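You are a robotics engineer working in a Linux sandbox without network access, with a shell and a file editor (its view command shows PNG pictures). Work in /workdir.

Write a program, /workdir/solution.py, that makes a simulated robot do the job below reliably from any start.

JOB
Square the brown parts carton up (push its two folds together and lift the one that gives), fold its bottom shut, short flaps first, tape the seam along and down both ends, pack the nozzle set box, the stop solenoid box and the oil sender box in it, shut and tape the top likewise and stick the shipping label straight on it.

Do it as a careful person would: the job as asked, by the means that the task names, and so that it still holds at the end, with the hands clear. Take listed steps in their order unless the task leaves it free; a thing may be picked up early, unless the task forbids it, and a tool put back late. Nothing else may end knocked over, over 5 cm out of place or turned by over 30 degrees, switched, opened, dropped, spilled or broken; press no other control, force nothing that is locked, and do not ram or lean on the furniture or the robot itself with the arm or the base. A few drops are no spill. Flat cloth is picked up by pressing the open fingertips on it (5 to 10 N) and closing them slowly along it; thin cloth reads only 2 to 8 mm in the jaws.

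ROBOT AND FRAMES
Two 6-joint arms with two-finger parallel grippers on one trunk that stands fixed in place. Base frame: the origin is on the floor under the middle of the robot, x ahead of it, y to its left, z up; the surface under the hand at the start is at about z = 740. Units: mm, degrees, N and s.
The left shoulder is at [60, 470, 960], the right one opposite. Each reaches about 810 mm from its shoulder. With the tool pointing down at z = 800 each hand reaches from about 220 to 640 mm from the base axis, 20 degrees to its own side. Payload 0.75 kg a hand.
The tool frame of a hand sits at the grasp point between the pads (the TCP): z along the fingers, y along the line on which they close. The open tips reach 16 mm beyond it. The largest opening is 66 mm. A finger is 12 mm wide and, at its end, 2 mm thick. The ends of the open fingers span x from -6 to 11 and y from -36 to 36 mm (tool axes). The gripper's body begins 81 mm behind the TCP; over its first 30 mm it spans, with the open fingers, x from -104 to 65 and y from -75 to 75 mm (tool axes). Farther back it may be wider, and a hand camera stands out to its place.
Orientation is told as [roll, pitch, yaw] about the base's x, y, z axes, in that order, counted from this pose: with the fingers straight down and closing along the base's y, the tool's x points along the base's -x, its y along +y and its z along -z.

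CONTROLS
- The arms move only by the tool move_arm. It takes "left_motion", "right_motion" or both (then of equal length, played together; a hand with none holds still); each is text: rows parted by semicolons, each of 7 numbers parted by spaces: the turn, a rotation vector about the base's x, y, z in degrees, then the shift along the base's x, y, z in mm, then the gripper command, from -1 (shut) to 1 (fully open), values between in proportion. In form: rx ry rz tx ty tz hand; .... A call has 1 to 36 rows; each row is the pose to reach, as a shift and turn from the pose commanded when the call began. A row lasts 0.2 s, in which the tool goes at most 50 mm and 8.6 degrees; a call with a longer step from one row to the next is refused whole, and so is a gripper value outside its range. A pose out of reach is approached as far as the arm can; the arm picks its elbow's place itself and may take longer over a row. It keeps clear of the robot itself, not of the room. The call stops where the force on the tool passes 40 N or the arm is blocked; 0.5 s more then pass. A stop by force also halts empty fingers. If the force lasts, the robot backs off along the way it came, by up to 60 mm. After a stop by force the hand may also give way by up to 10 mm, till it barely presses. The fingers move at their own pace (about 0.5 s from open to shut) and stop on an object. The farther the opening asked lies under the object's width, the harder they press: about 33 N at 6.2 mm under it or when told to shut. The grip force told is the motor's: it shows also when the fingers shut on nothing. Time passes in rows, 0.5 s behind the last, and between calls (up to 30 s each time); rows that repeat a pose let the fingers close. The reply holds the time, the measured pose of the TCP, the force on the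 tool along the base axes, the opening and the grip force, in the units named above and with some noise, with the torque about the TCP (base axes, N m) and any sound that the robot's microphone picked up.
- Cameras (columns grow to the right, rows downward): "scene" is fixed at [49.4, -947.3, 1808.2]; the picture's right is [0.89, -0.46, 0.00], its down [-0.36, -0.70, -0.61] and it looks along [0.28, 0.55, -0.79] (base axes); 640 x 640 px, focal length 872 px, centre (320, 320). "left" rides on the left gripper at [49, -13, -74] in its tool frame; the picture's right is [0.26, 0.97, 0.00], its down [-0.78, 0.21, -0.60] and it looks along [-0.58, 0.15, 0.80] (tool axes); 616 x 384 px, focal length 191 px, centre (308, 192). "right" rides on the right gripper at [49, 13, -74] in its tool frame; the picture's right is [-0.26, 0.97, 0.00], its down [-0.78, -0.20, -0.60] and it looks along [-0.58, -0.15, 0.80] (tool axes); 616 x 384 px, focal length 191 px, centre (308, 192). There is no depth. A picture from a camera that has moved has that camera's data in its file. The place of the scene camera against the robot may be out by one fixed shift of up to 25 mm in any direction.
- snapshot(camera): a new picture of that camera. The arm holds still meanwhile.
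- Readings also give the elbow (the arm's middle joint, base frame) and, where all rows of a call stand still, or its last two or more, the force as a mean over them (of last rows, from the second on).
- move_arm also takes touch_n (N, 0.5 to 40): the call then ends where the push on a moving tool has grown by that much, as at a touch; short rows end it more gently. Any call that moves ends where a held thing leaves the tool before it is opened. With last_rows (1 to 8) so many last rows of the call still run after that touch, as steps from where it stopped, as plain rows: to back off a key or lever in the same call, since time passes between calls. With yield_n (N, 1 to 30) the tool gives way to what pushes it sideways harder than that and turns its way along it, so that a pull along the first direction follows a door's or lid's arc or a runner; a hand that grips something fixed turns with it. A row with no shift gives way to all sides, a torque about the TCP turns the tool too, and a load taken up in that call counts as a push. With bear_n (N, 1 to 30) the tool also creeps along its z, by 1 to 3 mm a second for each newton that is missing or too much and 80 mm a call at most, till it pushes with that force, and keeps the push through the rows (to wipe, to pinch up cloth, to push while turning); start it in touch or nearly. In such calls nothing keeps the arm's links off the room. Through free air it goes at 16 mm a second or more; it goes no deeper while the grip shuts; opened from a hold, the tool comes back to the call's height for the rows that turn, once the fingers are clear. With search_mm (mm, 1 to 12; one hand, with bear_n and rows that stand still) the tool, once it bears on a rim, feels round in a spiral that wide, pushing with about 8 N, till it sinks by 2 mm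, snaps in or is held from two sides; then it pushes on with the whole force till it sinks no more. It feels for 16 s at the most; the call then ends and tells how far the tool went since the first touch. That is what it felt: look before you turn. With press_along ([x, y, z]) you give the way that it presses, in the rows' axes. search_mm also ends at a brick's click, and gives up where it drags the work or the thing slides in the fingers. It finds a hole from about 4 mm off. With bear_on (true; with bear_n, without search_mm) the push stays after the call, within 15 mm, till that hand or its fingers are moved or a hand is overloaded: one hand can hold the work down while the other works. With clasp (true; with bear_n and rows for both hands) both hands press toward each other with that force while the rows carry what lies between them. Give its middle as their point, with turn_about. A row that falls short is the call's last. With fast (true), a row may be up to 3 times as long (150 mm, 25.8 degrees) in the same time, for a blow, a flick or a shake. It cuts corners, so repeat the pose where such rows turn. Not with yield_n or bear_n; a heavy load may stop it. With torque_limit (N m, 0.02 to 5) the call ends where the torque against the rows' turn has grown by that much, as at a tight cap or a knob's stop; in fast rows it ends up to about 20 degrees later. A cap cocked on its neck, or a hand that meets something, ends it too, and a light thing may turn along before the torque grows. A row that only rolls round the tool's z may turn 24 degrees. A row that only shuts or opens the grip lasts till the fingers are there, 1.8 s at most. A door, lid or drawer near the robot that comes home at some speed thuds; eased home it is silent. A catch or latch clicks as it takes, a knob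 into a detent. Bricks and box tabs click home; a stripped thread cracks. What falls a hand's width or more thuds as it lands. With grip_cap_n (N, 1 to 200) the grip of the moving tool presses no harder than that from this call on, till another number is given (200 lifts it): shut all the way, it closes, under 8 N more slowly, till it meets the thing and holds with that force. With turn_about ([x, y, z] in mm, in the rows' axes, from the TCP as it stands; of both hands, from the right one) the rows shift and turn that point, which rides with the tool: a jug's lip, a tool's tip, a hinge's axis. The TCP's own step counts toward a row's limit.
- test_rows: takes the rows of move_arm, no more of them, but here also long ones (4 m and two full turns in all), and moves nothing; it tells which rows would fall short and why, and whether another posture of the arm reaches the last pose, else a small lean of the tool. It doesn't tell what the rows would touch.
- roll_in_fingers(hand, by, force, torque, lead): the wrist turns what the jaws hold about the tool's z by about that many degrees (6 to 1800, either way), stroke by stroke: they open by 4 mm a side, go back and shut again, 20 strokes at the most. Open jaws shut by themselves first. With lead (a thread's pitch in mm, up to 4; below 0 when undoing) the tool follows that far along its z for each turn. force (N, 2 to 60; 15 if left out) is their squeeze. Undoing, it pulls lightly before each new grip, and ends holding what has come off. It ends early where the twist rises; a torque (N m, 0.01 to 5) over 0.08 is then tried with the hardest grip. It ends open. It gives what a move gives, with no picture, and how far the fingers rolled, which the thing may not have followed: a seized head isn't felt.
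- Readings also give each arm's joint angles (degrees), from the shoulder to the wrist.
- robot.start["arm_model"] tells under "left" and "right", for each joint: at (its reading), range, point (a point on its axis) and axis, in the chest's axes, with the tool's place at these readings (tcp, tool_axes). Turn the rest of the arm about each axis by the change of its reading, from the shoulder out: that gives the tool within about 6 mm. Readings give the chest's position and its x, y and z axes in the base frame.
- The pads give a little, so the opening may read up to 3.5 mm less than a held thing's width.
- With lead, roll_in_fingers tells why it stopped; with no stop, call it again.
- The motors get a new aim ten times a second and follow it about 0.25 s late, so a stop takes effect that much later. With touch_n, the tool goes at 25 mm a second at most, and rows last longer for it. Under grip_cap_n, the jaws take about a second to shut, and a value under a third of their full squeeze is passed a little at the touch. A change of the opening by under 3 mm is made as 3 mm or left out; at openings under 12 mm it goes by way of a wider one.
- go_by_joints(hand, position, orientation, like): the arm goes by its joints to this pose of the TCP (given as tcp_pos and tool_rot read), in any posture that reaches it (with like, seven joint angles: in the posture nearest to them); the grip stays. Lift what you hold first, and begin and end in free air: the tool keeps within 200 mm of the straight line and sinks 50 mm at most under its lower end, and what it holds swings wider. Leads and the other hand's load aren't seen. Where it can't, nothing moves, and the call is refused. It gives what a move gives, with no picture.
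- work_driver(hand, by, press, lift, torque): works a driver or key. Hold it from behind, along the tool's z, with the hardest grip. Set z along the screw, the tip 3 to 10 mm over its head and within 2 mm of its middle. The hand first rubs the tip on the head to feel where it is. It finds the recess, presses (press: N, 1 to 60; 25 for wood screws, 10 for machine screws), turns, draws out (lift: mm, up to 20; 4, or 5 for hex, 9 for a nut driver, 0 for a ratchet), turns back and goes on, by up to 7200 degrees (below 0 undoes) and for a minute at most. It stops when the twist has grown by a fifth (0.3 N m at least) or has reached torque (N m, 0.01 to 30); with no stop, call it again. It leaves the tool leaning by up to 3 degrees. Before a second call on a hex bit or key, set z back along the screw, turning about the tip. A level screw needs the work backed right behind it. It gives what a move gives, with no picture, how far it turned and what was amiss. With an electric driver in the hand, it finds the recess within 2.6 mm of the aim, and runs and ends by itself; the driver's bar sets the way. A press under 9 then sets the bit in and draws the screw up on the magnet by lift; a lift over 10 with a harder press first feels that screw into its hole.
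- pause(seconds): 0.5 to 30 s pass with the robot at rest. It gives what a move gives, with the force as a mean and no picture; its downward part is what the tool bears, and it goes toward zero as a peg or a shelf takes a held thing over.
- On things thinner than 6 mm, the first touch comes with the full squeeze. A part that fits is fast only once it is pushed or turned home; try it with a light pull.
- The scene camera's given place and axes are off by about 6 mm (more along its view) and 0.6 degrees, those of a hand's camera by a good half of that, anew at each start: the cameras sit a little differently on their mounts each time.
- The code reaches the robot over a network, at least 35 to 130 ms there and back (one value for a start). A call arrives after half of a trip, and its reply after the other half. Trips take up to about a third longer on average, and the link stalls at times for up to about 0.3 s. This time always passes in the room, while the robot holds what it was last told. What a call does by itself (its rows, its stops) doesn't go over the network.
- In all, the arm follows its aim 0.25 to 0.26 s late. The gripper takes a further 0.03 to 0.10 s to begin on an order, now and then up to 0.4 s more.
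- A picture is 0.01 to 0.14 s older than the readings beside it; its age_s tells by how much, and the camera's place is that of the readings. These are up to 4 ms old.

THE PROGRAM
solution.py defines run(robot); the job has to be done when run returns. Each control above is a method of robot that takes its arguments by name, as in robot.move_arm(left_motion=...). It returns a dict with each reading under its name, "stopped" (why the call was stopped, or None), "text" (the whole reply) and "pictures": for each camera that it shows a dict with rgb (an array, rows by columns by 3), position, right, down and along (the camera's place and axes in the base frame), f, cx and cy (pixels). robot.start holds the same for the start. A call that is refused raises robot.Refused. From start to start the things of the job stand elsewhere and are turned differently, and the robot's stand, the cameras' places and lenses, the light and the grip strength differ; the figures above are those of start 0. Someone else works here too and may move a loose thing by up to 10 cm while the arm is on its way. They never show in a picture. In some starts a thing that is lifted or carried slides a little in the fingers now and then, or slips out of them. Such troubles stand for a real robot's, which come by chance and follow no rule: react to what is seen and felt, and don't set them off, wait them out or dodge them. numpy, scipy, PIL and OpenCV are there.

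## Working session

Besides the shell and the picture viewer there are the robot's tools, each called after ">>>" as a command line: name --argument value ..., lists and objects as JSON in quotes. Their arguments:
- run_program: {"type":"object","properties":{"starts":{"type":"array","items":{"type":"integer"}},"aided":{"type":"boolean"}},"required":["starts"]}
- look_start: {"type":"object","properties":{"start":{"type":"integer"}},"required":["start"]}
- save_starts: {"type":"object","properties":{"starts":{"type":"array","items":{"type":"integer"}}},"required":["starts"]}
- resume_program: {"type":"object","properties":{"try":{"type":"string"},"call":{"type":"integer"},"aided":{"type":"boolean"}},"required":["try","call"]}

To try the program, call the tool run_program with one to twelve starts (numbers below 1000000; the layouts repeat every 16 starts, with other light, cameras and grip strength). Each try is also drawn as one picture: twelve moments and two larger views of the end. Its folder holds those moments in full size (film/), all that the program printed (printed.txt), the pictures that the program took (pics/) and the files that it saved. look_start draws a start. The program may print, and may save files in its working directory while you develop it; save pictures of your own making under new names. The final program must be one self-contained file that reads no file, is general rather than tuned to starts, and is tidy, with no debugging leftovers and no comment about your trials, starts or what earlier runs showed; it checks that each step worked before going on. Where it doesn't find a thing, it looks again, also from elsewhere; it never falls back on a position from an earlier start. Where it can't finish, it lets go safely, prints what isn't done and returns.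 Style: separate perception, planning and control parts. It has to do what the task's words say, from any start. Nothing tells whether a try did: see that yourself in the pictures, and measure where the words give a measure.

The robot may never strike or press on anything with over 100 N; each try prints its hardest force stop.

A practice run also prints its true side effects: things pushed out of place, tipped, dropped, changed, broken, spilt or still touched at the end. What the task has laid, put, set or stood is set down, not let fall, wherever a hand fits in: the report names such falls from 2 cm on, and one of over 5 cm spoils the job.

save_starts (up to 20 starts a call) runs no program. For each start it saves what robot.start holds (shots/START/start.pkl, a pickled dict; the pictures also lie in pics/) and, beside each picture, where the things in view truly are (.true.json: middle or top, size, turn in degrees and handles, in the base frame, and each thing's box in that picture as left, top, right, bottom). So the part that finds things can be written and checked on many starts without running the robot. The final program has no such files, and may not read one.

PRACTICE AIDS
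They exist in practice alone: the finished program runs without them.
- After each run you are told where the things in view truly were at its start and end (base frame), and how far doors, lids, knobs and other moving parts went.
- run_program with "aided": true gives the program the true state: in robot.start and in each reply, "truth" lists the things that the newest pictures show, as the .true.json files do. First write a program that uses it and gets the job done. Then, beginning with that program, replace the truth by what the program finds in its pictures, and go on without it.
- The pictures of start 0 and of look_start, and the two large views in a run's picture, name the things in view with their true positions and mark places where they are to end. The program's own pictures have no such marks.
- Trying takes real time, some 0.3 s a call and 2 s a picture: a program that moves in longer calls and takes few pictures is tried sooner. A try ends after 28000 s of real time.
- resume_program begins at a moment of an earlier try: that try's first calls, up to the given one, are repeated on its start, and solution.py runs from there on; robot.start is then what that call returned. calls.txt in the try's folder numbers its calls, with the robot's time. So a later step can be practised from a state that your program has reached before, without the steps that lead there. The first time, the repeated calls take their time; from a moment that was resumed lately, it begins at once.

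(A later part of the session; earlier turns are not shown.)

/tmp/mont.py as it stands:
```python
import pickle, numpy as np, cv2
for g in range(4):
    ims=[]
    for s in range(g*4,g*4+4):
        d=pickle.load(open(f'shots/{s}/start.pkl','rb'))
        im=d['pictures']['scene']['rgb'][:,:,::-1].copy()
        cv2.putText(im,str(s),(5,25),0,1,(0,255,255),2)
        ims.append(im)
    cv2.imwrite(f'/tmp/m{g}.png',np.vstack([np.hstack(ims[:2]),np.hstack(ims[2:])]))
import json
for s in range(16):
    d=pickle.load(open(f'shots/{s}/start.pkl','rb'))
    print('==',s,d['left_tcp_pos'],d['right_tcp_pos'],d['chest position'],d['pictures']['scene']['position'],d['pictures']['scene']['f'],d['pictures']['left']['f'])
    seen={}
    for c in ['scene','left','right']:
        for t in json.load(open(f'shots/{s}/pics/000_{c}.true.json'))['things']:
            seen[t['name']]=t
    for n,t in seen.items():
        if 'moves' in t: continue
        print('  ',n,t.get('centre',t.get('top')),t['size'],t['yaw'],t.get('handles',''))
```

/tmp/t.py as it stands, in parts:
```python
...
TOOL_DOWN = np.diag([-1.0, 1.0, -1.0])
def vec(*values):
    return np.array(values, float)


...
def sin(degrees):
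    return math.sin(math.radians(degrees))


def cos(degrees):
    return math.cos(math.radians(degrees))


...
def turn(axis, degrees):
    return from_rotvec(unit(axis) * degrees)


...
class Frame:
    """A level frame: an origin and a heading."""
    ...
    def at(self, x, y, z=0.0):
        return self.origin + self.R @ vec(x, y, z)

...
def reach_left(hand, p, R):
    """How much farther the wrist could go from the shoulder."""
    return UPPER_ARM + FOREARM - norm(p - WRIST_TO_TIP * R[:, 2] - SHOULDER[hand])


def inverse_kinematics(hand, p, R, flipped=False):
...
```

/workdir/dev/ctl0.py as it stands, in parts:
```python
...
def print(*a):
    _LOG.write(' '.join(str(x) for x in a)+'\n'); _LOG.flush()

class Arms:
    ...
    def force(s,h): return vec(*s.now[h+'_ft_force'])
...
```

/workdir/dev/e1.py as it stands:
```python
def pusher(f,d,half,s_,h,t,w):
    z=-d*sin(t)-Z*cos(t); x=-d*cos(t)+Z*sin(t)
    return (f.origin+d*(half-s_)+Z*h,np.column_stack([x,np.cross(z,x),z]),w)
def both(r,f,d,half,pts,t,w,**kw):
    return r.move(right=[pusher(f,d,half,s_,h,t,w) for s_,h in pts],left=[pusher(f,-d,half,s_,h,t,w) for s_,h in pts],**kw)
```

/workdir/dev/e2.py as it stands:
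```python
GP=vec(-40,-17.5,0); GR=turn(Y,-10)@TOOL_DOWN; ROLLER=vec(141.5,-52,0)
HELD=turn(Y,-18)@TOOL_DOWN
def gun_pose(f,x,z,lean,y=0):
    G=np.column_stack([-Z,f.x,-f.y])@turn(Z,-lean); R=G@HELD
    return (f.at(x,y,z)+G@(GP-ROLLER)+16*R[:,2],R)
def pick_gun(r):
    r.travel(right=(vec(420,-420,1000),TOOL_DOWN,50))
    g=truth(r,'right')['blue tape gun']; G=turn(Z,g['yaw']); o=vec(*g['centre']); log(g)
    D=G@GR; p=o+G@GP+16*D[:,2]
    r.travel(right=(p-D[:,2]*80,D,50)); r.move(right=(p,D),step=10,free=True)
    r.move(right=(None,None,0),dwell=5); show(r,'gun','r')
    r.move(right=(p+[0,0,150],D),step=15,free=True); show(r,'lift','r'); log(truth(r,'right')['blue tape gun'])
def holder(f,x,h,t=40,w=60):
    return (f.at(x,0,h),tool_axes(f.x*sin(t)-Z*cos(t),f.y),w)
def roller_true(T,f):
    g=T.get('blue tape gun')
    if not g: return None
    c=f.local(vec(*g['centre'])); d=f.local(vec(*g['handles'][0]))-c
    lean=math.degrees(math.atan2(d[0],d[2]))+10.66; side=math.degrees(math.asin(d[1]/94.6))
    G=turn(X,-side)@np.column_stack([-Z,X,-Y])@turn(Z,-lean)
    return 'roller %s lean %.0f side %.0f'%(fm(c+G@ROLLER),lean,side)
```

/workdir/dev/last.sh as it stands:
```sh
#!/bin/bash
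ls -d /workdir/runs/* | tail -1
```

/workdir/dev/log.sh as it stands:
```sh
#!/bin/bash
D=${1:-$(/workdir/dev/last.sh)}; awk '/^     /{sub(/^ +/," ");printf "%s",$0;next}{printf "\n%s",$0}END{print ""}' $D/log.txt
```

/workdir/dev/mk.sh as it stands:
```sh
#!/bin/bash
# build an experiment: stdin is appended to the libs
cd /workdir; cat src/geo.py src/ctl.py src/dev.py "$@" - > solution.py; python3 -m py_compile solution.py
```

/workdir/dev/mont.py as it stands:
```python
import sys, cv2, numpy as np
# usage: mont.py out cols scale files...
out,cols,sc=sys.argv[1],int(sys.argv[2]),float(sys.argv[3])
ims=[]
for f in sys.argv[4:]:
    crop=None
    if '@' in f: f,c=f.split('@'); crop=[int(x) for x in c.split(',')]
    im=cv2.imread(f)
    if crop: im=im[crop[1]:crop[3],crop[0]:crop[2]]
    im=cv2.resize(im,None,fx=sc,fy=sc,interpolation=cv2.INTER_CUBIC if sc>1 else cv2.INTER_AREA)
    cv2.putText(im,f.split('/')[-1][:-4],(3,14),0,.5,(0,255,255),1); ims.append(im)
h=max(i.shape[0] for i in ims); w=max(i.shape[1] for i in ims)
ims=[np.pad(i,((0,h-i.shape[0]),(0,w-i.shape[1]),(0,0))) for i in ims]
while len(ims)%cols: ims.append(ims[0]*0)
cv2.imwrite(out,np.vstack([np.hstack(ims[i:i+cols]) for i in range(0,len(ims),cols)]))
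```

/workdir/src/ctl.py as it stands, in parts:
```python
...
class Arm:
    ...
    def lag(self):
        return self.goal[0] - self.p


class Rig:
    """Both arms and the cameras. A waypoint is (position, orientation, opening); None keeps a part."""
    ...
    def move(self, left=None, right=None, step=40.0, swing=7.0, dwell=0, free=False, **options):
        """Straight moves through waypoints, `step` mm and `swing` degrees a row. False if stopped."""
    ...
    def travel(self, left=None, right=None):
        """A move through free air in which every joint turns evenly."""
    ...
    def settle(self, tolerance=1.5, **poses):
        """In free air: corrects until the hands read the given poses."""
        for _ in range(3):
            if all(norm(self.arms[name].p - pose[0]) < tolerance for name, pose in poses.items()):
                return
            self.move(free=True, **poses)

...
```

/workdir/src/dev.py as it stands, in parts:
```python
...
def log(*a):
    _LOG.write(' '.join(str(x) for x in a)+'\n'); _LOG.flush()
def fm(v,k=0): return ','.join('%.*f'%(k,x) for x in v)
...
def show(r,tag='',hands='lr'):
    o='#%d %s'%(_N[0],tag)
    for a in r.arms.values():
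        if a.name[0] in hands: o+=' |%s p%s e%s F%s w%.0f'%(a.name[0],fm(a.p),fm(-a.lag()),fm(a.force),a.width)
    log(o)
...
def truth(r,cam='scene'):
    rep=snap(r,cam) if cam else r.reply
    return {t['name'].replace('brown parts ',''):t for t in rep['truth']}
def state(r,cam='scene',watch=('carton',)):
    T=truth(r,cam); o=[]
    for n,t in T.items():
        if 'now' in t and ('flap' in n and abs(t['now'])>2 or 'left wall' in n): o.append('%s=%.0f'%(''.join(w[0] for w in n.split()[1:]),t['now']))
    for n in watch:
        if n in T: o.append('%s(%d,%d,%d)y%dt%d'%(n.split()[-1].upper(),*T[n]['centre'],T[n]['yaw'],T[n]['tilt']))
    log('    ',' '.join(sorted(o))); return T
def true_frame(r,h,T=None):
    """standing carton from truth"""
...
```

```bash
cd /workdir; cat > dev/e6.py <<'EOF'
def clasp_hand(c,f,side,roll,gap):
    """side +1: left hand (on the +y wall). roll 0..180; the stalk is up at mid roll"""
    d=f.y*side; t=32-14*max(0,sin(roll))
    z=-d*cos(t)-Z*sin(t)
    R=turn(z*-side,-roll)@np.column_stack([f.x,np.cross(z,f.x),z])
    return (c+d*(gap+8*sin(t)*max(0,sin(roll)))-R[:,0]*3,R,0)
EOF
cat src/geo.py dev/e6.py - > /tmp/t.py <<'EOF'
np.set_printoptions(precision=0,suppress=True,linewidth=150)
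for yaw in (-12,0):
    f=Frame((350,-80,740),yaw)
    for ro in range(0,181,30):
        h=100 if ro==0 else 75 if ro==180 else 160
        o=[]
        for n,s in (('left',1),('right',-1)):
            p,R,_=clasp_hand(f.at(0,0,h),f,s,ro,70); o.append((inverse_kinematics(n,p,R),round(reach_left(n,p,R)),R[2,0].round(1)))
        print(ro,*o)
EOF
python3 /tmp/t.py
dev/mk.sh dev/e1.py dev/e2.py dev/e4.py dev/e6.py <<'EOF'
def run(robot):
    r=Rig(robot); r.right.opening=60; r.left.opening=60
    r.travel(right=(vec(400,-350,1050),TOOL_DOWN,60))
    f=true_frame(r,740); log(f.origin,f.yaw)
    def C(z,ro,g): return dict(left=clasp_hand(f.at(0,0,z),f,1,ro,g),right=clasp_hand(f.at(0,0,z),f,-1,ro,g))
    def path(pts,**k):
        P=[C(*p) for p in pts]; r.move(left=[p['left'] for p in P],right=[p['right'] for p in P],**k); show(r,pts[-1]); T=state(r); log(T['carton back wall']['centre'],T['carton back wall']['axis'])
    r.travel(**C(250,0,110)); r.move(**C(103,0,100),free=True); r.settle(**C(103,0,90))
    path([(103,0,64)],step=4)
    path([(175,0,64)],step=20)
    for a in (0,45,90,135):
        path([(175,a+7.5*k,64) for k in range(1,7)],swing=8)
    path([(92,180,64)],step=20)
    path([(70,180,64)],step=4)
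    path([(72,180,95)],step=8,free=True)
    path([(280,180,150)],free=True)
EOF
```

```text
0 (array([ 42.,  38.,  94.,  82.,  48., 149.]), 151, np.float64(0.0)) (array([ 31.,  18., 137., 117.,  44., 116.]), 331, np.float64(0.0))
30 (array([ 40.,  33.,  96.,  86.,  53., 119.]), 157, np.float64(0.5)) (array([ 29.,  10., 139., 113.,  48.,  92.]), 339, np.float64(0.5))
60 (array([39., 35., 97., 92., 57., 82.]), 161, np.float64(0.8)) (array([ 27.,  13., 140., 118.,  55.,  55.]), 345, np.float64(0.8))
90 (array([39., 36., 97., 94., 59., 50.]), 161, np.float64(1.0)) (array([ 27.,  14., 140., 119.,  58.,  23.]), 346, np.float64(1.0))
120 (array([39., 35., 96., 92., 57., 23.]), 158, np.float64(0.8)) (array([ 27.,  13., 140., 117.,  55.,  -5.]), 343, np.float64(0.8))
150 (array([40., 34., 94., 85., 54., -0.]), 153, np.float64(0.5)) (array([ 28.,  10., 138., 112.,  48., -27.]), 335, np.float64(0.5))
180 (array([ 41.,  42.,  92.,  84.,  48., -34.]), 145, np.float64(-0.0)) (array([ 31.,  24., 136., 120.,  46., -69.]), 325, np.float64(-0.0))
0 (array([ 46.,  33., 105., 100.,  37., 140.]), 193, np.float64(0.0)) (array([ 26.,  22., 128.,  94.,  50., 126.]), 288, np.float64(0.0))
30 (array([ 44.,  27., 108., 103.,  42., 110.]), 202, np.float64(0.5)) (array([ 23.,  15., 129.,  93.,  57., 100.]), 292, np.float64(0.5))
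60 (array([ 44.,  29., 109., 110.,  47.,  72.]), 208, np.float64(0.8)) (array([ 22.,  18., 130.,  97.,  62.,  64.]), 296, np.float64(0.8))
90 (array([ 43.,  30., 109., 113.,  49.,  39.]), 209, np.float64(1.0)) (array([ 21.,  20., 130.,  99.,  64.,  32.]), 295, np.float64(1.0))
120 (array([ 43.,  29., 109., 110.,  47.,  12.]), 206, np.float64(0.8)) (array([ 21.,  19., 129.,  97.,  62.,   4.]), 293, np.float64(0.8))
150 (array([ 44.,  27., 107., 102.,  42.,  -9.]), 198, np.float64(0.5)) (array([ 23.,  16., 128.,  92.,  57., -19.]), 287, np.float64(0.5))
180 (array([ 45.,  37., 104., 103.,  38., -44.]), 188, np.float64(-0.0)) (array([ 25.,  27., 126.,  97.,  51., -59.]), 281, np.float64(-0.0))
```

>>> resume_program --try "056_start2" --call 365 --aided true

```text
start 2: the program ran to its end; ended at 520 s after 27 calls; force stops 0; side effects: none; picture: runs/059_start2/film.png
truly, at the start (base frame, mm): brown parts carton middle [390.0, -63.0, 742.0], turned -94.0 degrees; nozzle set box middle [224.0, 260.0, 756.0], turned 66.0 degrees; brown parts carton inside top [346.0, -60.0, 813.0], turned -94.0 degrees; stop solenoid box middle [317.0, 104.0, 762.0], turned -113.0 degrees; oil sender box middle [335.0, 281.0, 760.0], turned -20.0 degrees; shipping label middle [449.0, 228.0, 815.0], turned -58.0 degrees; label feeder middle [477.0, 245.0, 777.0], turned -58.0 degrees; brown parts carton left bottom flap middle [310.0, -28.0, 748.0], turned to 0.0 degrees (shut 90.0, open 0.0); brown parts carton front bottom flap middle [304.0, -57.0, 742.0], turned to 0.0 degrees (shut 90.0, open 0.0); brown parts carton back bottom flap middle [294.0, -197.0, 751.0], turned to 0.0 degrees (shut 90.0, open 0.0); brown parts carton left wall middle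 [393.0, -33.0, 748.0], turned to 2.0 degrees (shut 90.0, open 0.0); brown parts carton back wall middle [381.0, -203.0, 751.0], turned to 178.0 degrees (shut 90.0, open 0.0); brown parts carton left top flap middle [475.0, -39.0, 748.0], turned to 0.0 degrees (shut 90.0, open 0.0); brown parts carton front top flap middle [477.0, -70.0, 742.0], turned to 0.0 degrees (shut 90.0, open 0.0); brown parts carton back top flap middle [467.0, -209.0, 751.0], turned to 0.0 degrees (shut 90.0, open 0.0)
truly, at the end (base frame, mm): brown parts carton middle [225.0, 20.0, 843.0], turned -81.0 degrees; nozzle set box middle [224.0, 260.0, 756.0], turned 66.0 degrees; brown parts carton inside top [193.0, -58.0, 845.0], turned -81.0 degrees; stop solenoid box middle [315.0, 127.0, 762.0], turned -112.0 degrees; oil sender box middle [335.0, 281.0, 760.0], turned -20.0 degrees; shipping label middle [449.0, 228.0, 815.0], turned -58.0 degrees; brown parts carton left top flap middle [318.0, -35.0, 945.0], turned to -0.0 degrees (shut 90.0, open 0.0); brown parts carton front top flap middle [311.0, 34.0, 843.0], turned to -0.6 degrees (shut 90.0, open 0.0); brown parts carton left wall middle [236.0, -48.0, 945.0], turned to 88.4 degrees (shut 90.0, open 0.0); brown parts carton back top flap middle [333.0, -108.0, 844.0], turned to 0.9 degrees (shut 90.0, open 0.0); brown parts carton back wall middle [248.0, -122.0, 844.0], turned to 91.6 degrees (shut 90.0, open 0.0); brown parts carton left bottom flap middle [192.0, -55.0, 910.0], turned to 92.8 degrees (shut 90.0, open 0.0); brown parts carton back bottom flap middle [193.0, -95.0, 843.0], turned to 90.3 degrees (shut 90.0, open 0.0); brown parts carton front bottom flap middle [181.0, -23.0, 844.0], turned to 90.2 degrees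 (shut 90.0, open 0.0); label feeder middle [477.0, 245.0, 777.0], turned -58.0 degrees; blue tape gun middle [398.0, -515.0, 769.0], turned 29.0 degrees
truly, parts that move: brown parts carton left bottom flap turns from 90 (shut) to 0 (open) degrees: 0 at the start, 0 to 94.6 on the way, 92.8 at the end; brown parts carton front bottom flap turns from 90 (shut) to 0 (open) degrees: 0 at the start, 0 to 90.3 on the way, 90.2 at the end; brown parts carton back bottom flap turns from 90 (shut) to 0 (open) degrees: 0 at the start, 0 to 90.4 on the way, 90.3 at the end; brown parts carton left wall turns from 90 (shut) to 0 (open) degrees: 2 at the start, 2 to 88.4 on the way, 88.4 at the end; brown parts carton back wall turns from 90 (shut) to 0 (open) degrees: 178 at the start, 91.6 to 178 on the way, 91.6 at the end; brown parts carton left top flap turns from 90 (shut) to 0 (open) degrees: 0 at the start, 0 to 0 on the way, -0 at the end; brown parts carton front top flap turns from 90 (shut) to 0 (open) degrees: 0 at the start, -0.6 to 2.1 on the way, -0.6 at the end; brown parts carton back top flap turns from 90 (shut) to 0 (open) degrees: 0 at the start, 0 to 0.9 on the way, 0.9 at the end
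```

```bash
cd /workdir; dev/log.sh
```

```text
[356. -76. 740.] -6.0
#8 (103, 0, 64) |l p372,-0,841 e12,12,-2 F-4,24,6 w0 |r p354,-151,839 e7,-11,-4 F-6,-22,3 w0 CARTON(372,-6,861)y173t90 bbf=90 fbf=90 lbf=95 lw=88 rbf=95
[352.0, -148.0, 861.0] [0.0, 0.0, 1.0]
#10 (175, 0, 64) |l p370,2,901 e11,14,-14 F2,15,-6 w0 |r p353,-147,912 e7,-8,-3 F-2,-18,-3 w0 CARTON(372,-1,921)y174t85 bbf=90 fbf=90 lbf=95 lw=88 rbf=95
[352.0, -143.0, 934.0] [0.0, 0.09, 1.0]
#12 (175, 45.0, 64) |l p373,6,904 e12,16,-9 F0,16,2 w0 |r p353,-149,911 e7,-7,-2 F-0,-15,3 w0 CARTON(316,-1,843)y-95t87 bbf=90 fbf=90 lbf=94 lw=88 rbf=94
[304.0, -144.0, 847.0] [-1.0, 0.09, 0.0]
#14 (175, 90.0, 64) |l p376,6,902 e13,15,-10 F1,16,1 w0 |r p354,-150,910 e5,-7,-2 F-3,-14,3 w0 CARTON(308,-2,843)y-94t86 bbf=90 fbf=90 lbf=94 lw=88 rbf=94
[298.0, -145.0, 849.0] [-1.0, 0.07, 0.0]
#16 (175, 135.0, 64) |l p370,-8,915 e5,2,2 F2,1,-2 w0 |r p351,-141,915 e0,2,2 F-1,-1,-4 w0 CARTON(225,17,847)y-17t88 bbf=90 fbf=90 lbf=93 lw=88 rbf=94
[236.0, -126.0, 847.0] [-0.99, -0.08, -0.07]
#18 (175, 180.0, 64) |l p369,-11,917 e3,2,2 F2,1,-3 w0 |r p352,-138,917 e0,2,2 F-0,-1,-3 w0 CARTON(225,18,845)y-36t88 bbf=90 fbf=90 lbf=93 lw=88 rbf=94
[239.0, -125.0, 845.0] [-0.99, -0.1, -0.03]
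#20 (92, 180, 64) |l p372,-11,836 e6,1,4 F4,0,4 w0 |r p351,-138,834 e-1,2,2 F0,0,1 w0 CARTON(226,12,843)y-90t88 bbf=90 fbf=90 ftf=2 lbf=93 lw=88 rbf=94
[226.0, -132.0, 844.0] [-1.0, 0.0, 0.0]
#22 (70, 180, 64) |l p372,-11,813 e6,1,3 F0,4,4 w0 |r p354,-136,812 e2,4,2 F-3,-2,2 w0 CARTON(226,12,843)y-90t88 bbf=90 fbf=90 lbf=93 lw=88 rbf=94
[226.0, -132.0, 844.0] [-1.0, 0.0, 0.0]
#24 (72, 180, 95) |l p368,22,811 e-0,-0,-0 F4,-3,-4 w0 |r p349,-169,812 e-0,-0,-0 F3,4,-3 w0 CARTON(225,20,843)y-81t88 bbf=90 fbf=90 lbf=93 lw=88 rbf=94
[247.0, -122.0, 844.0] [-0.99, -0.15, 0.0]
#26 (280, 180, 150) |l p374,69,1021 e-0,-0,-0 F0,-1,-3 w0 |r p345,-224,1021 e-0,-0,-0 F-0,0,-4 w0 CARTON(225,20,843)y-81t88 bbf=90 fbf=90 lbf=93 lw=88 rbf=94
[248.0, -122.0, 844.0] [-0.99, -0.16, 0.0]
```

```bash
cd /workdir; ls runs/059_start2/pics | head -40; cat runs/059_start2/calls.txt | tail -30 | cut -c1-200; python3 dev/mont.py /tmp/m.png 3 1.2 $(ls runs/059_start2/pics/*scene.png | sed -n 2,4p | sed 's/$/@150,150,560,560/')
```

```text
426_scene.json
426_scene.png
428_scene.json
428_scene.png
435_scene.json
435_scene.png
437_scene.json
437_scene.png
439_scene.json
439_scene.png
441_scene.json
441_scene.png
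443_scene.json
443_scene.png
445_scene.json
445_scene.png
447_scene.json
447_scene.png
449_scene.json
449_scene.png
451_scene.json
451_scene.png
453_scene.json
453_scene.png
363 485.8 s move_arm
364 487.2 s move_arm
365 487.3 s snapshot
366 491.5 s move_arm
367 491.5 s snapshot
368 498.0 s move_arm
369 499.5 s move_arm
370 500.3 s move_arm
371 501.0 s move_arm
372 501.8 s move_arm
373 503.8 s move_arm
374 503.8 s snapshot
375 505.2 s move_arm
376 505.2 s snapshot
377 507.0 s move_arm
378 507.1 s snapshot
379 508.9 s move_arm
380 508.9 s snapshot
381 511.1 s move_arm
382 511.2 s snapshot
383 513.0 s move_arm
384 513.0 s snapshot
385 514.6 s move_arm
386 514.6 s snapshot
387 516.4 s move_arm
388 516.5 s snapshot
389 517.9 s move_arm
390 518.0 s snapshot
391 519.8 s move_arm
392 519.8 s snapshot
```

View /tmp/m.png

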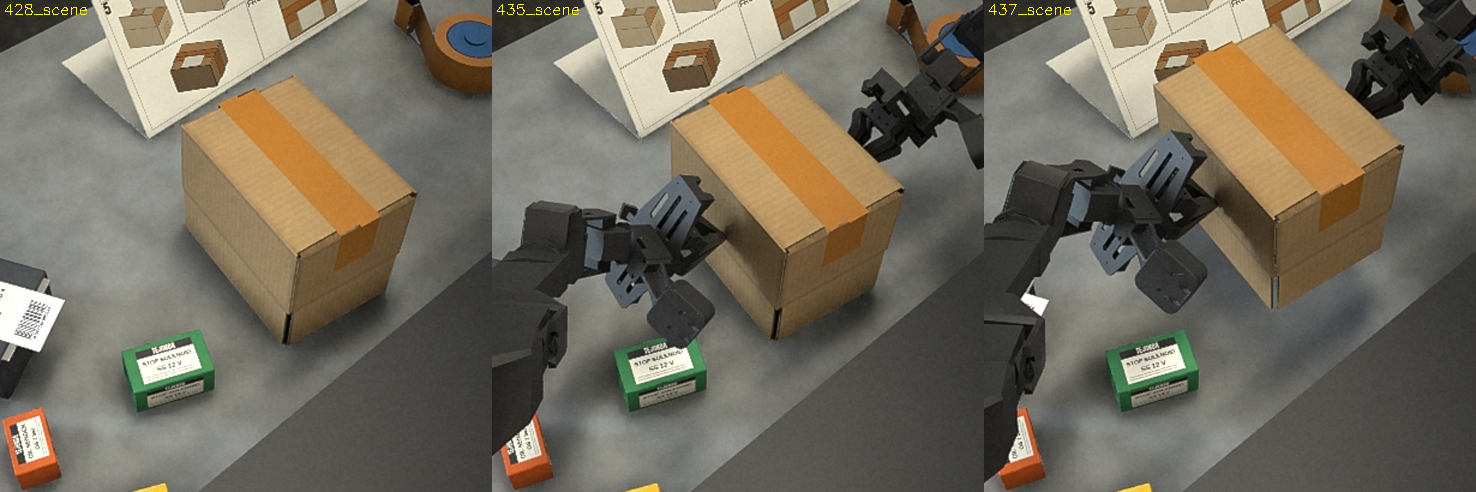

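```bash
cd /workdir; dev/mk.sh dev/e1.py dev/e2.py dev/e4.py dev/e6.py <<'EOF'
def run(robot):
    r=Rig(robot); r.right.opening=60; r.left.opening=60
    r.travel(right=(vec(400,-350,1050),TOOL_DOWN,60)); sg=1
    for t in (12,24,34):
      for az in (0,30,60,90,135,180):
        f=true_frame(r,915); c0=f.origin
        z=-f.y*sin(t)-Z*cos(t); x=-f.y*cos(t)+Z*sin(t)   # +x away from the lean's low side
        R=np.column_stack([-x,np.cross(z,-x),z])@turn(Z,-az)
        q=inverse_kinematics('left',c0,R)
        if abs(q[5])>172: R=R@turn(Z,2*az); q=inverse_kinematics('left',c0,R)
        n=R.T@-Z
        r.travel(left=(f.at(0,10,40),R,0)); r.settle(left=(f.at(0,10,20),R))
        r.move(left=(f.at(0,10,-6),R,0),step=6); z=r.left.p[2]; F=r.left.force[2]
        r.move(left=(r.left.goal[0]+f.x*20*sg,None),step=5); sg=-sg
        r.move(left=(r.left.p+[0,0,40],None),step=15,free=True)
        log('tilt',t,'az',az,'n',n.round(2).tolist(),'z',round(z,1),'F',round(F),'moved',fm(true_frame(r,915).origin-c0))
EOF
```

```text
(no output)
```

>>> resume_program --try "056_start2" --call 365 --aided true

```text
start 2: the program ran to its end; ended at 648 s after 156 calls; force stops 0; side effects: none; picture: runs/060_start2/film.png
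truly, at the start (base frame, mm): brown parts carton middle [390.0, -63.0, 742.0], turned -94.0 degrees; nozzle set box middle [224.0, 260.0, 756.0], turned 66.0 degrees; brown parts carton inside top [346.0, -60.0, 813.0], turned -94.0 degrees; stop solenoid box middle [317.0, 104.0, 762.0], turned -113.0 degrees; oil sender box middle [335.0, 281.0, 760.0], turned -20.0 degrees; shipping label middle [449.0, 228.0, 815.0], turned -58.0 degrees; label feeder middle [477.0, 245.0, 777.0], turned -58.0 degrees; brown parts carton left bottom flap middle [310.0, -28.0, 748.0], turned to 0.0 degrees (shut 90.0, open 0.0); brown parts carton front bottom flap middle [304.0, -57.0, 742.0], turned to 0.0 degrees (shut 90.0, open 0.0); brown parts carton back bottom flap middle [294.0, -197.0, 751.0], turned to 0.0 degrees (shut 90.0, open 0.0); brown parts carton left wall middle [393.0, -33.0, 748.0], turned to 2.0 degrees (shut 90.0, open 0.0); brown parts carton back wall middle [381.0, -203.0, 751.0], turned to 178.0 degrees (shut 90.0, open 0.0); brown parts carton left top flap middle [475.0, -39.0, 748.0], turned to 0.0 degrees (shut 90.0, open 0.0); brown parts carton front top flap middle [477.0, -70.0, 742.0], turned to 0.0 degrees (shut 90.0, open 0.0); brown parts carton back top flap middle [467.0, -209.0, 751.0], turned to 0.0 degrees (shut 90.0, open 0.0)
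truly, at the end (base frame, mm): brown parts carton middle [358.0, -29.0, 861.0], turned 173.0 degrees; nozzle set box middle [224.0, 260.0, 756.0], turned 66.0 degrees; brown parts carton inside top [349.0, -100.0, 906.0], turned 173.0 degrees; stop solenoid box middle [315.0, 127.0, 762.0], turned -112.0 degrees; oil sender box middle [335.0, 281.0, 760.0], turned -20.0 degrees; shipping label middle [449.0, 228.0, 815.0], turned -58.0 degrees; brown parts carton front bottom flap middle [354.0, -65.0, 912.0], turned to 90.4 degrees (shut 90.0, open 0.0); brown parts carton back bottom flap middle [341.0, -136.0, 912.0], turned to 90.0 degrees (shut 90.0, open 0.0); brown parts carton left bottom flap middle [413.0, -108.0, 906.0], turned to 94.2 degrees (shut 90.0, open 0.0); brown parts carton right bottom flap middle [281.0, -92.0, 905.0], turned to 94.8 degrees (shut 90.0, open 0.0); brown parts carton back wall middle [336.0, -171.0, 861.0], turned to 91.7 degrees (shut 90.0, open 0.0); brown parts carton left wall middle [448.0, -113.0, 861.0], turned to 88.3 degrees (shut 90.0, open 0.0); brown parts carton right wall middle [246.0, -87.0, 861.0], turned to 88.3 degrees (shut 90.0, open 0.0); brown parts carton front top flap middle [358.0, -29.0, 775.0], turned to -1.0 degrees (shut 90.0, open 0.0); brown parts carton back top flap middle [336.0, -170.0, 775.0], turned to 1.1 degrees (shut 90.0, open 0.0); brown parts carton left top flap middle [448.0, -113.0, 779.0], turned to -0.0 degrees (shut 90.0, open 0.0)
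truly, parts that move: brown parts carton left bottom flap turns from 90 (shut) to 0 (open) degrees: 0 at the start, 0 to 94.6 on the way, 94.2 at the end; brown parts carton front bottom flap turns from 90 (shut) to 0 (open) degrees: 0 at the start, 0 to 90.4 on the way, 90.4 at the end; brown parts carton back bottom flap turns from 90 (shut) to 0 (open) degrees: 0 at the start, 0 to 90.4 on the way, 90 at the end; brown parts carton left wall turns from 90 (shut) to 0 (open) degrees: 2 at the start, 2 to 88.4 on the way, 88.3 at the end; brown parts carton back wall turns from 90 (shut) to 0 (open) degrees: 178 at the start, 91.6 to 178 on the way, 91.7 at the end; brown parts carton left top flap turns from 90 (shut) to 0 (open) degrees: 0 at the start, 0 to 0 on the way, -0 at the end; brown parts carton front top flap turns from 90 (shut) to 0 (open) degrees: 0 at the start, -4.5 to 1.9 on the way, -1 at the end; brown parts carton back top flap turns from 90 (shut) to 0 (open) degrees: 0 at the start, 0 to 1.1 on the way, 1.1 at the end
```

```bash
cd /workdir; dev/log.sh
```

```text
  IKWARN#2 left [ 51.  45.  29.   5.  98. -21.] 7
  IKWARN#3 left [ 58.  61.  11.   7.  98. -36.] 0
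  IKWARN#4 left [ 58.  61.  11.   7.  98. -36.] 0
  IKWARN#5 left [ 59.  57.  19.   7.  94. -36.] 1
  IKWARN#6 left [ 58.  56.  26.   7.  88. -37.] 5
  IKWARN#7 left [ 57.  62.  11.   8.  97. -37.] -7
tilt 12 az 0 n [0.21, 0.0, 0.98] z 920.7 F 7 moved 11,1,0
  IKWARN#10 left [ 58.  57.  15.   8.  98. -29.] 0
  IKWARN#11 left [57. 61. 11.  8. 98. -8.] -5
  IKWARN#12 left [57. 61. 11.  8. 98. -8.] -5
  IKWARN#13 left [57. 61. 11.  8. 98. -8.] -5
  STOP#14 None ['left hand out of reach, approached as far as the arm can: row 1 (row 1: the arm is stretched; short by 35.0 mm and 4.0 degrees)']
  IKWARN#14 left [57. 60. 16.  8. 95. -8.] 1
  IKWARN#15 left [58. 56. 26.  8. 89. -9.] 5
  IKWARN#16 left [59. 53. 26.  7. 91. -7.] 5
tilt 12 az 30 n [0.18, 0.1, 0.98] z 928.5 F 0 moved 0,-0,0
  IKWARN#19 left [59. 53. 18.  8. 98. -1.] 1
  IKWARN#20 left [57. 61. 11.  8. 98. 22.] -6
  IKWARN#21 left [57. 61. 11.  8. 98. 22.] -6
  IKWARN#22 left [57. 61. 11.  8. 98. 22.] -6
  IKWARN#23 left [58. 59. 16.  8. 95. 22.] 1
  IKWARN#24 left [57. 63. 11.  8. 96. 21.] -1
  STOP#25 None ['left hand out of reach, approached as far as the arm can: row 2 (row 2: the arm is stretched; short by 6.0 mm and 0.0 degrees)']
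  IKWARN#25 left [57. 61. 11.  8. 97. 22.] -4
tilt 12 az 60 n [0.1, 0.18, 0.98] z 920.3 F 13 moved 2,2,0
  IKWARN#28 left [57. 56. 18.  8. 97. 29.] 1
  IKWARN#29 left [57. 61. 11.  8. 98. 52.] -5
  IKWARN#30 left [57. 61. 11.  8. 98. 52.] -5
  IKWARN#31 left [57. 61. 11.  8. 98. 52.] -5
  IKWARN#32 left [57. 59. 17.  8. 95. 51.] 1
  IKWARN#33 left [57. 56. 27.  8. 88. 51.] 5
  IKWARN#34 left [58. 54. 26.  7. 91. 52.] 5
tilt 12 az 90 n [0.0, 0.21, 0.98] z 919.8 F 2 moved -14,-2,0
  IKWARN#37 left [58. 57. 13.  7. 99. 60.] 0
  IKWARN#38 left [58. 57. 18.  7. 95. 99.] 1
  IKWARN#39 left [58. 57. 18.  7. 95. 99.] 1
  IKWARN#40 left [58. 57. 18.  7. 95. 99.] 1
  IKWARN#41 left [58. 56. 22.  7. 93. 99.] 3
  IKWARN#42 left [58. 55. 28.  7. 88. 97.] 6
  IKWARN#43 left [57. 62. 11.  8. 97. 98.] -6
tilt 12 az 135 n [-0.15, 0.15, 0.98] z 919.0 F 6 moved 12,1,0
  IKWARN#46 left [ 58.  59.  11.   8.  99. 106.] 0
  IKWARN#47 left [ 57.  61.  11.   8.  98. 142.] -5
  STOP#48 None ['left hand out of reach, approached as far as the arm can: row 1 (row 1: the arm is stretched; short by 12.0 mm and 1.0 degrees)']
  IKWARN#48 left [ 57.  61.  11.   8.  98. 142.] -5
  IKWARN#49 left [ 57.  61.  11.   8.  98. 142.] -5
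  IKWARN#50 left [ 57.  59.  16.   8.  95. 142.] 1
  IKWARN#51 left [ 58.  55.  27.   8.  88. 141.] 6
  IKWARN#52 left [ 58.  52.  29.   7.  90. 142.] 7
tilt 12 az 180 n [-0.21, 0.0, 0.98] z 919.4 F 6 moved -12,3,0
  IKWARN#55 left [ 57.  54.  21.   8.  96. 135.] 2
tilt 24 az 0 n [0.41, 0.0, 0.91] z 923.7 F 17 moved 13,-8,0
tilt 24 az 30 n [0.35, 0.2, 0.91] z 923.4 F 17 moved -16,2,0
tilt 24 az 60 n [0.2, 0.35, 0.91] z 922.6 F 16 moved 14,-6,0
tilt 24 az 90 n [0.0, 0.41, 0.91] z 920.9 F 16 moved -17,2,0
tilt 24 az 135 n [-0.29, 0.29, 0.91] z 920.7 F 16 moved 16,-8,0
tilt 24 az 180 n [-0.41, 0.0, 0.91] z 921.0 F 15 moved -17,3,0
tilt 34 az 0 n [0.56, 0.0, 0.83] z 926.2 F 16 moved 14,-7,0
tilt 34 az 30 n [0.48, 0.28, 0.83] z 926.1 F 15 moved -16,2,0
tilt 34 az 60 n [0.28, 0.48, 0.83] z 924.6 F 16 moved 16,-6,0
tilt 34 az 90 n [0.0, 0.56, 0.83] z 922.4 F 15 moved -17,2,0
tilt 34 az 135 n [-0.4, 0.4, 0.83] z 922.4 F 12 moved 20,-7,0
tilt 34 az 180 n [-0.56, 0.0, 0.83] z 922.6 F 12 moved -20,0,0
```

```bash
cd /workdir; dev/mk.sh dev/e1.py dev/e2.py dev/e4.py dev/e6.py <<'EOF'
def run(robot):
    r=Rig(robot); r.right.opening=60; r.left.opening=60
    r.travel(right=(vec(400,-350,1050),TOOL_DOWN,60))
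    f=true_frame(r,740); log(f.origin,f.yaw)
    def C(z,ro,g): return dict(left=clasp_hand(f.at(0,0,z),f,1,ro,g),right=clasp_hand(f.at(0,0,z),f,-1,ro,g))
    def path(pts,**k):
        P=[C(*p) for p in pts]; r.move(left=[p['left'] for p in P],right=[p['right'] for p in P],**k); show(r,pts[-1]); T=truth(r)
        b=T['carton back wall']; ax=vec(*b['axis'])
        log('   front',fm(vec(*T['carton']['centre'])-r.left.p),'back',fm(vec(*b['centre'])-r.right.p),'rot %.0f side %.0f'%(math.degrees(math.atan2(ax@f.x,ax[2])),math.degrees(math.asin(ax@f.y))))
    r.travel(**C(250,0,110)); r.move(**C(113,0,100),free=True); r.settle(**C(113,0,90))
    path([(113,0,64)],step=4)
    path([(185,0,64)],step=20)
    path([(185,0,64)],dwell=10)
    for a in range(1,9):
        path([(185,7.5*a,64)],swing=8)
EOF
```

```text
(no output)
```

>>> resume_program --try "056_start2" --call 365 --aided true

```text
start 2: the program ran to its end; ended at 513 s after 27 calls; force stops 0; side effects: pk carton is still touched; pk carton back is still touched; picture: runs/061_start2/film.png
truly, at the start (base frame, mm): brown parts carton middle [390.0, -63.0, 742.0], turned -94.0 degrees; nozzle set box middle [224.0, 260.0, 756.0], turned 66.0 degrees; brown parts carton inside top [346.0, -60.0, 813.0], turned -94.0 degrees; stop solenoid box middle [317.0, 104.0, 762.0], turned -113.0 degrees; oil sender box middle [335.0, 281.0, 760.0], turned -20.0 degrees; shipping label middle [449.0, 228.0, 815.0], turned -58.0 degrees; label feeder middle [477.0, 245.0, 777.0], turned -58.0 degrees; brown parts carton left bottom flap middle [310.0, -28.0, 748.0], turned to 0.0 degrees (shut 90.0, open 0.0); brown parts carton front bottom flap middle [304.0, -57.0, 742.0], turned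 to 0.0 degrees (shut 90.0, open 0.0); brown parts carton back bottom flap middle [294.0, -197.0, 751.0], turned to 0.0 degrees (shut 90.0, open 0.0); brown parts carton left wall middle [393.0, -33.0, 748.0], turned to 2.0 degrees (shut 90.0, open 0.0); brown parts carton back wall middle [381.0, -203.0, 751.0], turned to 178.0 degrees (shut 90.0, open 0.0); brown parts carton left top flap middle [475.0, -39.0, 748.0], turned to 0.0 degrees (shut 90.0, open 0.0); brown parts carton front top flap middle [477.0, -70.0, 742.0], turned to 0.0 degrees (shut 90.0, open 0.0); brown parts carton back top flap middle [467.0, -209.0, 751.0], turned to 0.0 degrees (shut 90.0, open 0.0)
truly, at the end (base frame, mm): brown parts carton middle [344.0, -4.0, 843.0], turned -97.0 degrees; nozzle set box middle [224.0, 260.0, 756.0], turned 66.0 degrees; brown parts carton inside top [291.0, -70.0, 846.0], turned -97.0 degrees; stop solenoid box middle [315.0, 127.0, 762.0], turned -112.0 degrees; oil sender box middle [335.0, 281.0, 760.0], turned -20.0 degrees; shipping label middle [449.0, 228.0, 815.0], turned -58.0 degrees; brown parts carton back wall middle [327.0, -147.0, 845.0], turned to 91.6 degrees (shut 90.0, open 0.0); brown parts carton left wall middle [336.0, -72.0, 946.0], turned to 88.4 degrees (shut 90.0, open 0.0); brown parts carton front top flap middle [430.0, -16.0, 843.0], turned to 1.0 degrees (shut 90.0, open 0.0); brown parts carton back top flap middle [412.0, -157.0, 845.0], turned to 0.1 degrees (shut 90.0, open 0.0); brown parts carton left bottom flap middle [291.0, -67.0, 910.0], turned to 93.2 degrees (shut 90.0, open 0.0); brown parts carton front bottom flap middle [290.0, -33.0, 845.0], turned to 90.2 degrees (shut 90.0, open 0.0); brown parts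 carton left top flap middle [418.0, -82.0, 946.0], turned to 0.0 degrees (shut 90.0, open 0.0); brown parts carton back bottom flap middle [281.0, -105.0, 844.0], turned to 90.3 degrees (shut 90.0, open 0.0); label feeder middle [477.0, 245.0, 777.0], turned -58.0 degrees; blue tape gun middle [398.0, -515.0, 769.0], turned 29.0 degrees
truly, parts that move: brown parts carton left bottom flap turns from 90 (shut) to 0 (open) degrees: 0 at the start, 0 to 94.6 on the way, 93.2 at the end; brown parts carton front bottom flap turns from 90 (shut) to 0 (open) degrees: 0 at the start, 0 to 90.3 on the way, 90.2 at the end; brown parts carton back bottom flap turns from 90 (shut) to 0 (open) degrees: 0 at the start, 0 to 90.4 on the way, 90.3 at the end; brown parts carton left wall turns from 90 (shut) to 0 (open) degrees: 2 at the start, 2 to 88.4 on the way, 88.4 at the end; brown parts carton back wall turns from 90 (shut) to 0 (open) degrees: 178 at the start, 91.6 to 178 on the way, 91.6 at the end; brown parts carton left top flap turns from 90 (shut) to 0 (open) degrees: 0 at the start, 0 to 0 on the way, 0 at the end; brown parts carton front top flap turns from 90 (shut) to 0 (open) degrees: 0 at the start, 0 to 1.1 on the way, 1 at the end; brown parts carton back top flap turns from 90 (shut) to 0 (open) degrees: 0 at the start, 0 to 0.1 on the way, 0.1 at the end
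```

```bash
cd /workdir; dev/log.sh
```

```text
[356. -76. 740.] -6.0
#6 (113, 0, 64) |l p373,-1,849 e13,11,-4 F-5,24,6 w0 |r p353,-150,848 e6,-11,-5 F-6,-22,5 w0
   front 1,-5,12 back 1,1,13 rot 0 side 0
#8 (185, 0, 64) |l p373,-0,914 e13,12,-11 F0,15,-5 w0 |r p349,-149,922 e3,-10,-3 F-3,-16,-2 w0
   front 3,-5,12 back 5,2,14 rot -0 side 4
#10 (185, 0, 64) |l p374,-0,916 e15,12,-9 F2,14,-5 w0 |r p350,-149,923 e4,-10,-2 F-3,-17,-2 w0
   front 3,-5,11 back 5,3,15 rot -0 side 4
#12 (185, 7.5, 64) |l p373,2,914 e13,13,-11 F2,13,-1 w0 |r p350,-149,921 e4,-9,-4 F-1,-13,3 w0
   front 0,-6,13 back 3,3,14 rot -6 side 3
#14 (185, 15.0, 64) |l p373,3,915 e13,13,-9 F2,15,1 w0 |r p351,-150,919 e4,-9,-5 F-0,-14,3 w0
   front -3,-6,14 back -1,5,15 rot -13 side 3
#16 (185, 22.5, 64) |l p373,3,915 e13,14,-9 F2,13,0 w0 |r p349,-150,919 e3,-8,-5 F-1,-13,3 w0
   front -7,-6,14 back -5,5,14 rot -24 side 3
#18 (185, 30.0, 64) |l p375,4,915 e14,14,-9 F3,13,1 w0 |r p350,-150,918 e4,-8,-5 F-1,-12,3 w0
   front -25,-8,-68 back -15,3,-69 rot -95 side 0
#20 (185, 37.5, 64) |l p375,4,915 e14,14,-8 F3,14,0 w0 |r p349,-150,918 e3,-8,-5 F-2,-15,3 w0
   front -30,-8,-72 back -22,4,-72 rot -90 side 1
#22 (185, 45.0, 64) |l p375,5,915 e14,14,-8 F2,15,2 w0 |r p350,-151,918 e3,-8,-5 F-1,-16,3 w0
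   front -30,-9,-72 back -23,5,-72 rot -90 side 1
#24 (185, 52.5, 64) |l p376,4,915 e15,13,-7 F2,14,2 w0 |r p350,-151,918 e3,-9,-4 F-0,-14,3 w0
   front -31,-8,-72 back -23,5,-73 rot -90 side 1
#26 (185, 60.0, 64) |l p376,4,915 e14,13,-8 F4,14,1 w0 |r p350,-151,918 e2,-9,-5 F-1,-14,3 w0
   front -32,-8,-72 back -23,4,-73 rot -90 side 1
```

```bash
cd /workdir; sed -i 's/for a in range(1,9):/for a in (2,2.5,3,3.25,3.5,3.75,4,4.5,5,6,7,8):/; s/path(\[(185,0,64)\],dwell=10)/pass/; s/path(\[(113,0,64)\],step=4)/path([(125,0,64)],step=4)/; s/C(113,0,100)/C(125,0,100)/; s/C(113,0,90)/C(125,0,90)/' solution.py; sed -i 's/; show(r,pts\[-1\]); T=truth(r)/; T=truth(r)/; s/log(.   front.,/log(pts[-1],fm(r.left.lag()),fm(r.right.lag()),"front",/' solution.py; tail -14 solution.py
```

```text
    r=Rig(robot); r.right.opening=60; r.left.opening=60
    r.travel(right=(vec(400,-350,1050),TOOL_DOWN,60))
    f=true_frame(r,740); log(f.origin,f.yaw)
    def C(z,ro,g): return dict(left=clasp_hand(f.at(0,0,z),f,1,ro,g),right=clasp_hand(f.at(0,0,z),f,-1,ro,g))
    def path(pts,**k):
        P=[C(*p) for p in pts]; r.move(left=[p['left'] for p in P],right=[p['right'] for p in P],**k); T=truth(r)
        b=T['carton back wall']; ax=vec(*b['axis'])
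        log(pts[-1],fm(r.left.lag()),fm(r.right.lag()),"front",fm(vec(*T['carton']['centre'])-r.left.p),'back',fm(vec(*b['centre'])-r.right.p),'rot %.0f side %.0f'%(math.degrees(math.atan2(ax@f.x,ax[2])),math.degrees(math.asin(ax@f.y))))
    r.travel(**C(250,0,110)); r.move(**C(125,0,100),free=True); r.settle(**C(125,0,90))
    path([(125,0,64)],step=4)
    path([(185,0,64)],step=20)
    pass
    for a in (2,2.5,3,3.25,3.5,3.75,4,4.5,5,6,7,8):
        path([(185,7.5*a,64)],swing=8)
```

>>> resume_program --try "056_start2" --call 365 --aided true

```text
start 2: the program ran to its end; ended at 514 s after 33 calls; force stops 0; side effects: pk carton is still touched; picture: runs/062_start2/film.png
truly, at the start (base frame, mm): brown parts carton middle [390.0, -63.0, 742.0], turned -94.0 degrees; nozzle set box middle [224.0, 260.0, 756.0], turned 66.0 degrees; brown parts carton inside top [346.0, -60.0, 813.0], turned -94.0 degrees; stop solenoid box middle [317.0, 104.0, 762.0], turned -113.0 degrees; oil sender box middle [335.0, 281.0, 760.0], turned -20.0 degrees; shipping label middle [449.0, 228.0, 815.0], turned -58.0 degrees; label feeder middle [477.0, 245.0, 777.0], turned -58.0 degrees; brown parts carton left bottom flap middle [310.0, -28.0, 748.0], turned to 0.0 degrees (shut 90.0, open 0.0); brown parts carton front bottom flap middle [304.0, -57.0, 742.0], turned to 0.0 degrees (shut 90.0, open 0.0); brown parts carton back bottom flap middle [294.0, -197.0, 751.0], turned to 0.0 degrees (shut 90.0, open 0.0); brown parts carton left wall middle [393.0, -33.0, 748.0], turned to 2.0 degrees (shut 90.0, open 0.0); brown parts carton back wall middle [381.0, -203.0, 751.0], turned to 178.0 degrees (shut 90.0, open 0.0); brown parts carton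 left top flap middle [475.0, -39.0, 748.0], turned to 0.0 degrees (shut 90.0, open 0.0); brown parts carton front top flap middle [477.0, -70.0, 742.0], turned to 0.0 degrees (shut 90.0, open 0.0); brown parts carton back top flap middle [467.0, -209.0, 751.0], turned to 0.0 degrees (shut 90.0, open 0.0)
truly, at the end (base frame, mm): brown parts carton middle [366.0, -13.0, 861.0], turned 177.0 degrees; nozzle set box middle [224.0, 260.0, 756.0], turned 66.0 degrees; brown parts carton inside top [362.0, -84.0, 906.0], turned 177.0 degrees; stop solenoid box middle [315.0, 127.0, 762.0], turned -112.0 degrees; oil sender box middle [335.0, 281.0, 760.0], turned -20.0 degrees; shipping label middle [449.0, 228.0, 815.0], turned -58.0 degrees; brown parts carton back bottom flap middle [356.0, -120.0, 912.0], turned to 90.3 degrees (shut 90.0, open 0.0); brown parts carton front bottom flap middle [364.0, -48.0, 912.0], turned to 90.2 degrees (shut 90.0, open 0.0); brown parts carton back wall middle [354.0, -156.0, 861.0], turned to 91.6 degrees (shut 90.0, open 0.0); brown parts carton right bottom flap middle [294.0, -81.0, 905.0], turned to 94.6 degrees (shut 90.0, open 0.0); brown parts carton left bottom flap middle [426.0, -87.0, 906.0], turned to 94.0 degrees (shut 90.0, open 0.0); brown parts carton right wall middle [258.0, -78.0, 861.0], turned to 88.4 degrees (shut 90.0, open 0.0); brown parts carton front top flap middle [366.0, -13.0, 775.0], turned to 0.9 degrees (shut 90.0, open 0.0); brown parts carton back top flap middle [354.0, -156.0, 775.0], turned to 0.2 degrees (shut 90.0, open 0.0); brown parts carton left wall middle [462.0, -90.0, 861.0], turned to 88.4 degrees (shut 90.0, open 0.0); brown parts carton right top flap middle [258.0, -78.0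, 779.0], turned to -0.0 degrees (shut 90.0, open 0.0)
truly, parts that move: brown parts carton left bottom flap turns from 90 (shut) to 0 (open) degrees: 0 at the start, 0 to 94.6 on the way, 94 at the end; brown parts carton front bottom flap turns from 90 (shut) to 0 (open) degrees: 0 at the start, 0 to 90.3 on the way, 90.2 at the end; brown parts carton back bottom flap turns from 90 (shut) to 0 (open) degrees: 0 at the start, 0 to 90.4 on the way, 90.3 at the end; brown parts carton left wall turns from 90 (shut) to 0 (open) degrees: 2 at the start, 2 to 88.4 on the way, 88.4 at the end; brown parts carton back wall turns from 90 (shut) to 0 (open) degrees: 178 at the start, 91.6 to 178 on the way, 91.6 at the end; brown parts carton left top flap turns from 90 (shut) to 0 (open) degrees: 0 at the start, 0 to 0 on the way, 0 at the end; brown parts carton front top flap turns from 90 (shut) to 0 (open) degrees: 0 at the start, 0 to 1.4 on the way, 0.9 at the end; brown parts carton back top flap turns from 90 (shut) to 0 (open) degrees: 0 at the start, 0 to 0.2 on the way, 0.2 at the end
```

```bash
cd /workdir; dev/log.sh
```

```text
[356. -76. 740.] -6.0
(125, 0, 64) -14,-12,3 -6,11,5 front 1,-6,-1 back 1,2,1 rot 0 side 0
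(185, 0, 64) -14,-12,9 -4,10,2 front 3,-5,-1 back 4,2,1 rot 0 side 3
(185, 15.0, 64) -15,-14,8 -2,8,5 front -0,-7,1 back 2,4,2 rot -12 side 2
(185, 18.75, 64) -14,-14,9 -3,8,6 front -2,-7,2 back 2,4,3 rot -15 side 2
(185, 22.5, 64) -14,-14,9 -3,8,5 front -3,-7,3 back 0,4,4 rot -18 side 3
(185, 24.375, 64) -14,-14,9 -3,8,5 front -3,-7,3 back 0,4,3 rot -20 side 3
(185, 26.25, 64) -14,-14,10 -3,8,5 front -3,-7,3 back -1,4,3 rot -21 side 3
(185, 28.125, 64) -14,-14,10 -2,8,5 front 5,-11,-53 back 6,0,-49 rot 0 side 3
(185, 30.0, 64) -14,-14,9 -2,8,5 front 4,-11,-53 back 8,1,-49 rot -0 side 3
(185, 33.75, 64) -14,-14,8 -2,8,5 front 3,-11,-53 back 7,1,-49 rot -1 side 3
(185, 37.5, 64) -14,-13,8 -1,9,5 front 3,-12,-52 back 7,1,-48 rot -1 side 3
(185, 45.0, 64) -14,-14,8 -3,8,5 front 2,-12,-51 back 7,1,-49 rot -1 side 2
(185, 52.5, 64) -2,-5,4 1,2,1 front 4,-8,-58 back 8,-10,-61 rot 0 side 0
(185, 60.0, 64) -1,-3,2 2,0,2 front 3,-7,-60 back 8,-13,-60 rot 0 side 0
```

```bash
cd /workdir; dev/mk.sh dev/e1.py dev/e2.py dev/e4.py dev/e6.py <<'EOF'
def run(robot):
    r=Rig(robot); r.right.opening=60; r.left.opening=60
    r.travel(right=(vec(400,-350,1050),TOOL_DOWN,60))
    for kl,kr in ((0,1),(1,0)):
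        f=true_frame(r,740); log(f.origin,f.yaw)
        def C(z,ro,g): return dict(left=clasp_hand(f.at(0,0,z),f,1,ro*kl,g),right=clasp_hand(f.at(0,0,z),f,-1,ro*kr,g))
        def path(pts,**k):
            P=[C(*p) for p in pts]; r.move(left=[p['left'] for p in P],right=[p['right'] for p in P],**k); T=truth(r)
            b=T['carton back wall']; ax=vec(*b['axis'])
            log(pts[-1],fm(r.left.lag()),fm(r.right.lag()),"front",fm(vec(*T['carton']['centre'])-r.left.p),'back',fm(vec(*b['centre'])-r.right.p),'rot %.0f side %.0f'%(math.degrees(math.atan2(ax@f.x,ax[2])),math.degrees(math.asin(ax@f.y))))
        r.travel(**C(250,0,110)); r.move(**C(125,0,100),free=True); r.settle(**C(125,0,90))
        path([(125,0,64)],step=4)
        path([(175,0,64)],step=20)
        for a in (15,25,35,45,60,75):
            path([(175,a,64)],swing=8)
        path([(175,0,64),(125,0,64)],step=10)
        r.move(**C(125,0,100),free=True,step=8); r.move(**C(250,0,110),free=True)
EOF
```

```text
(no output)
```

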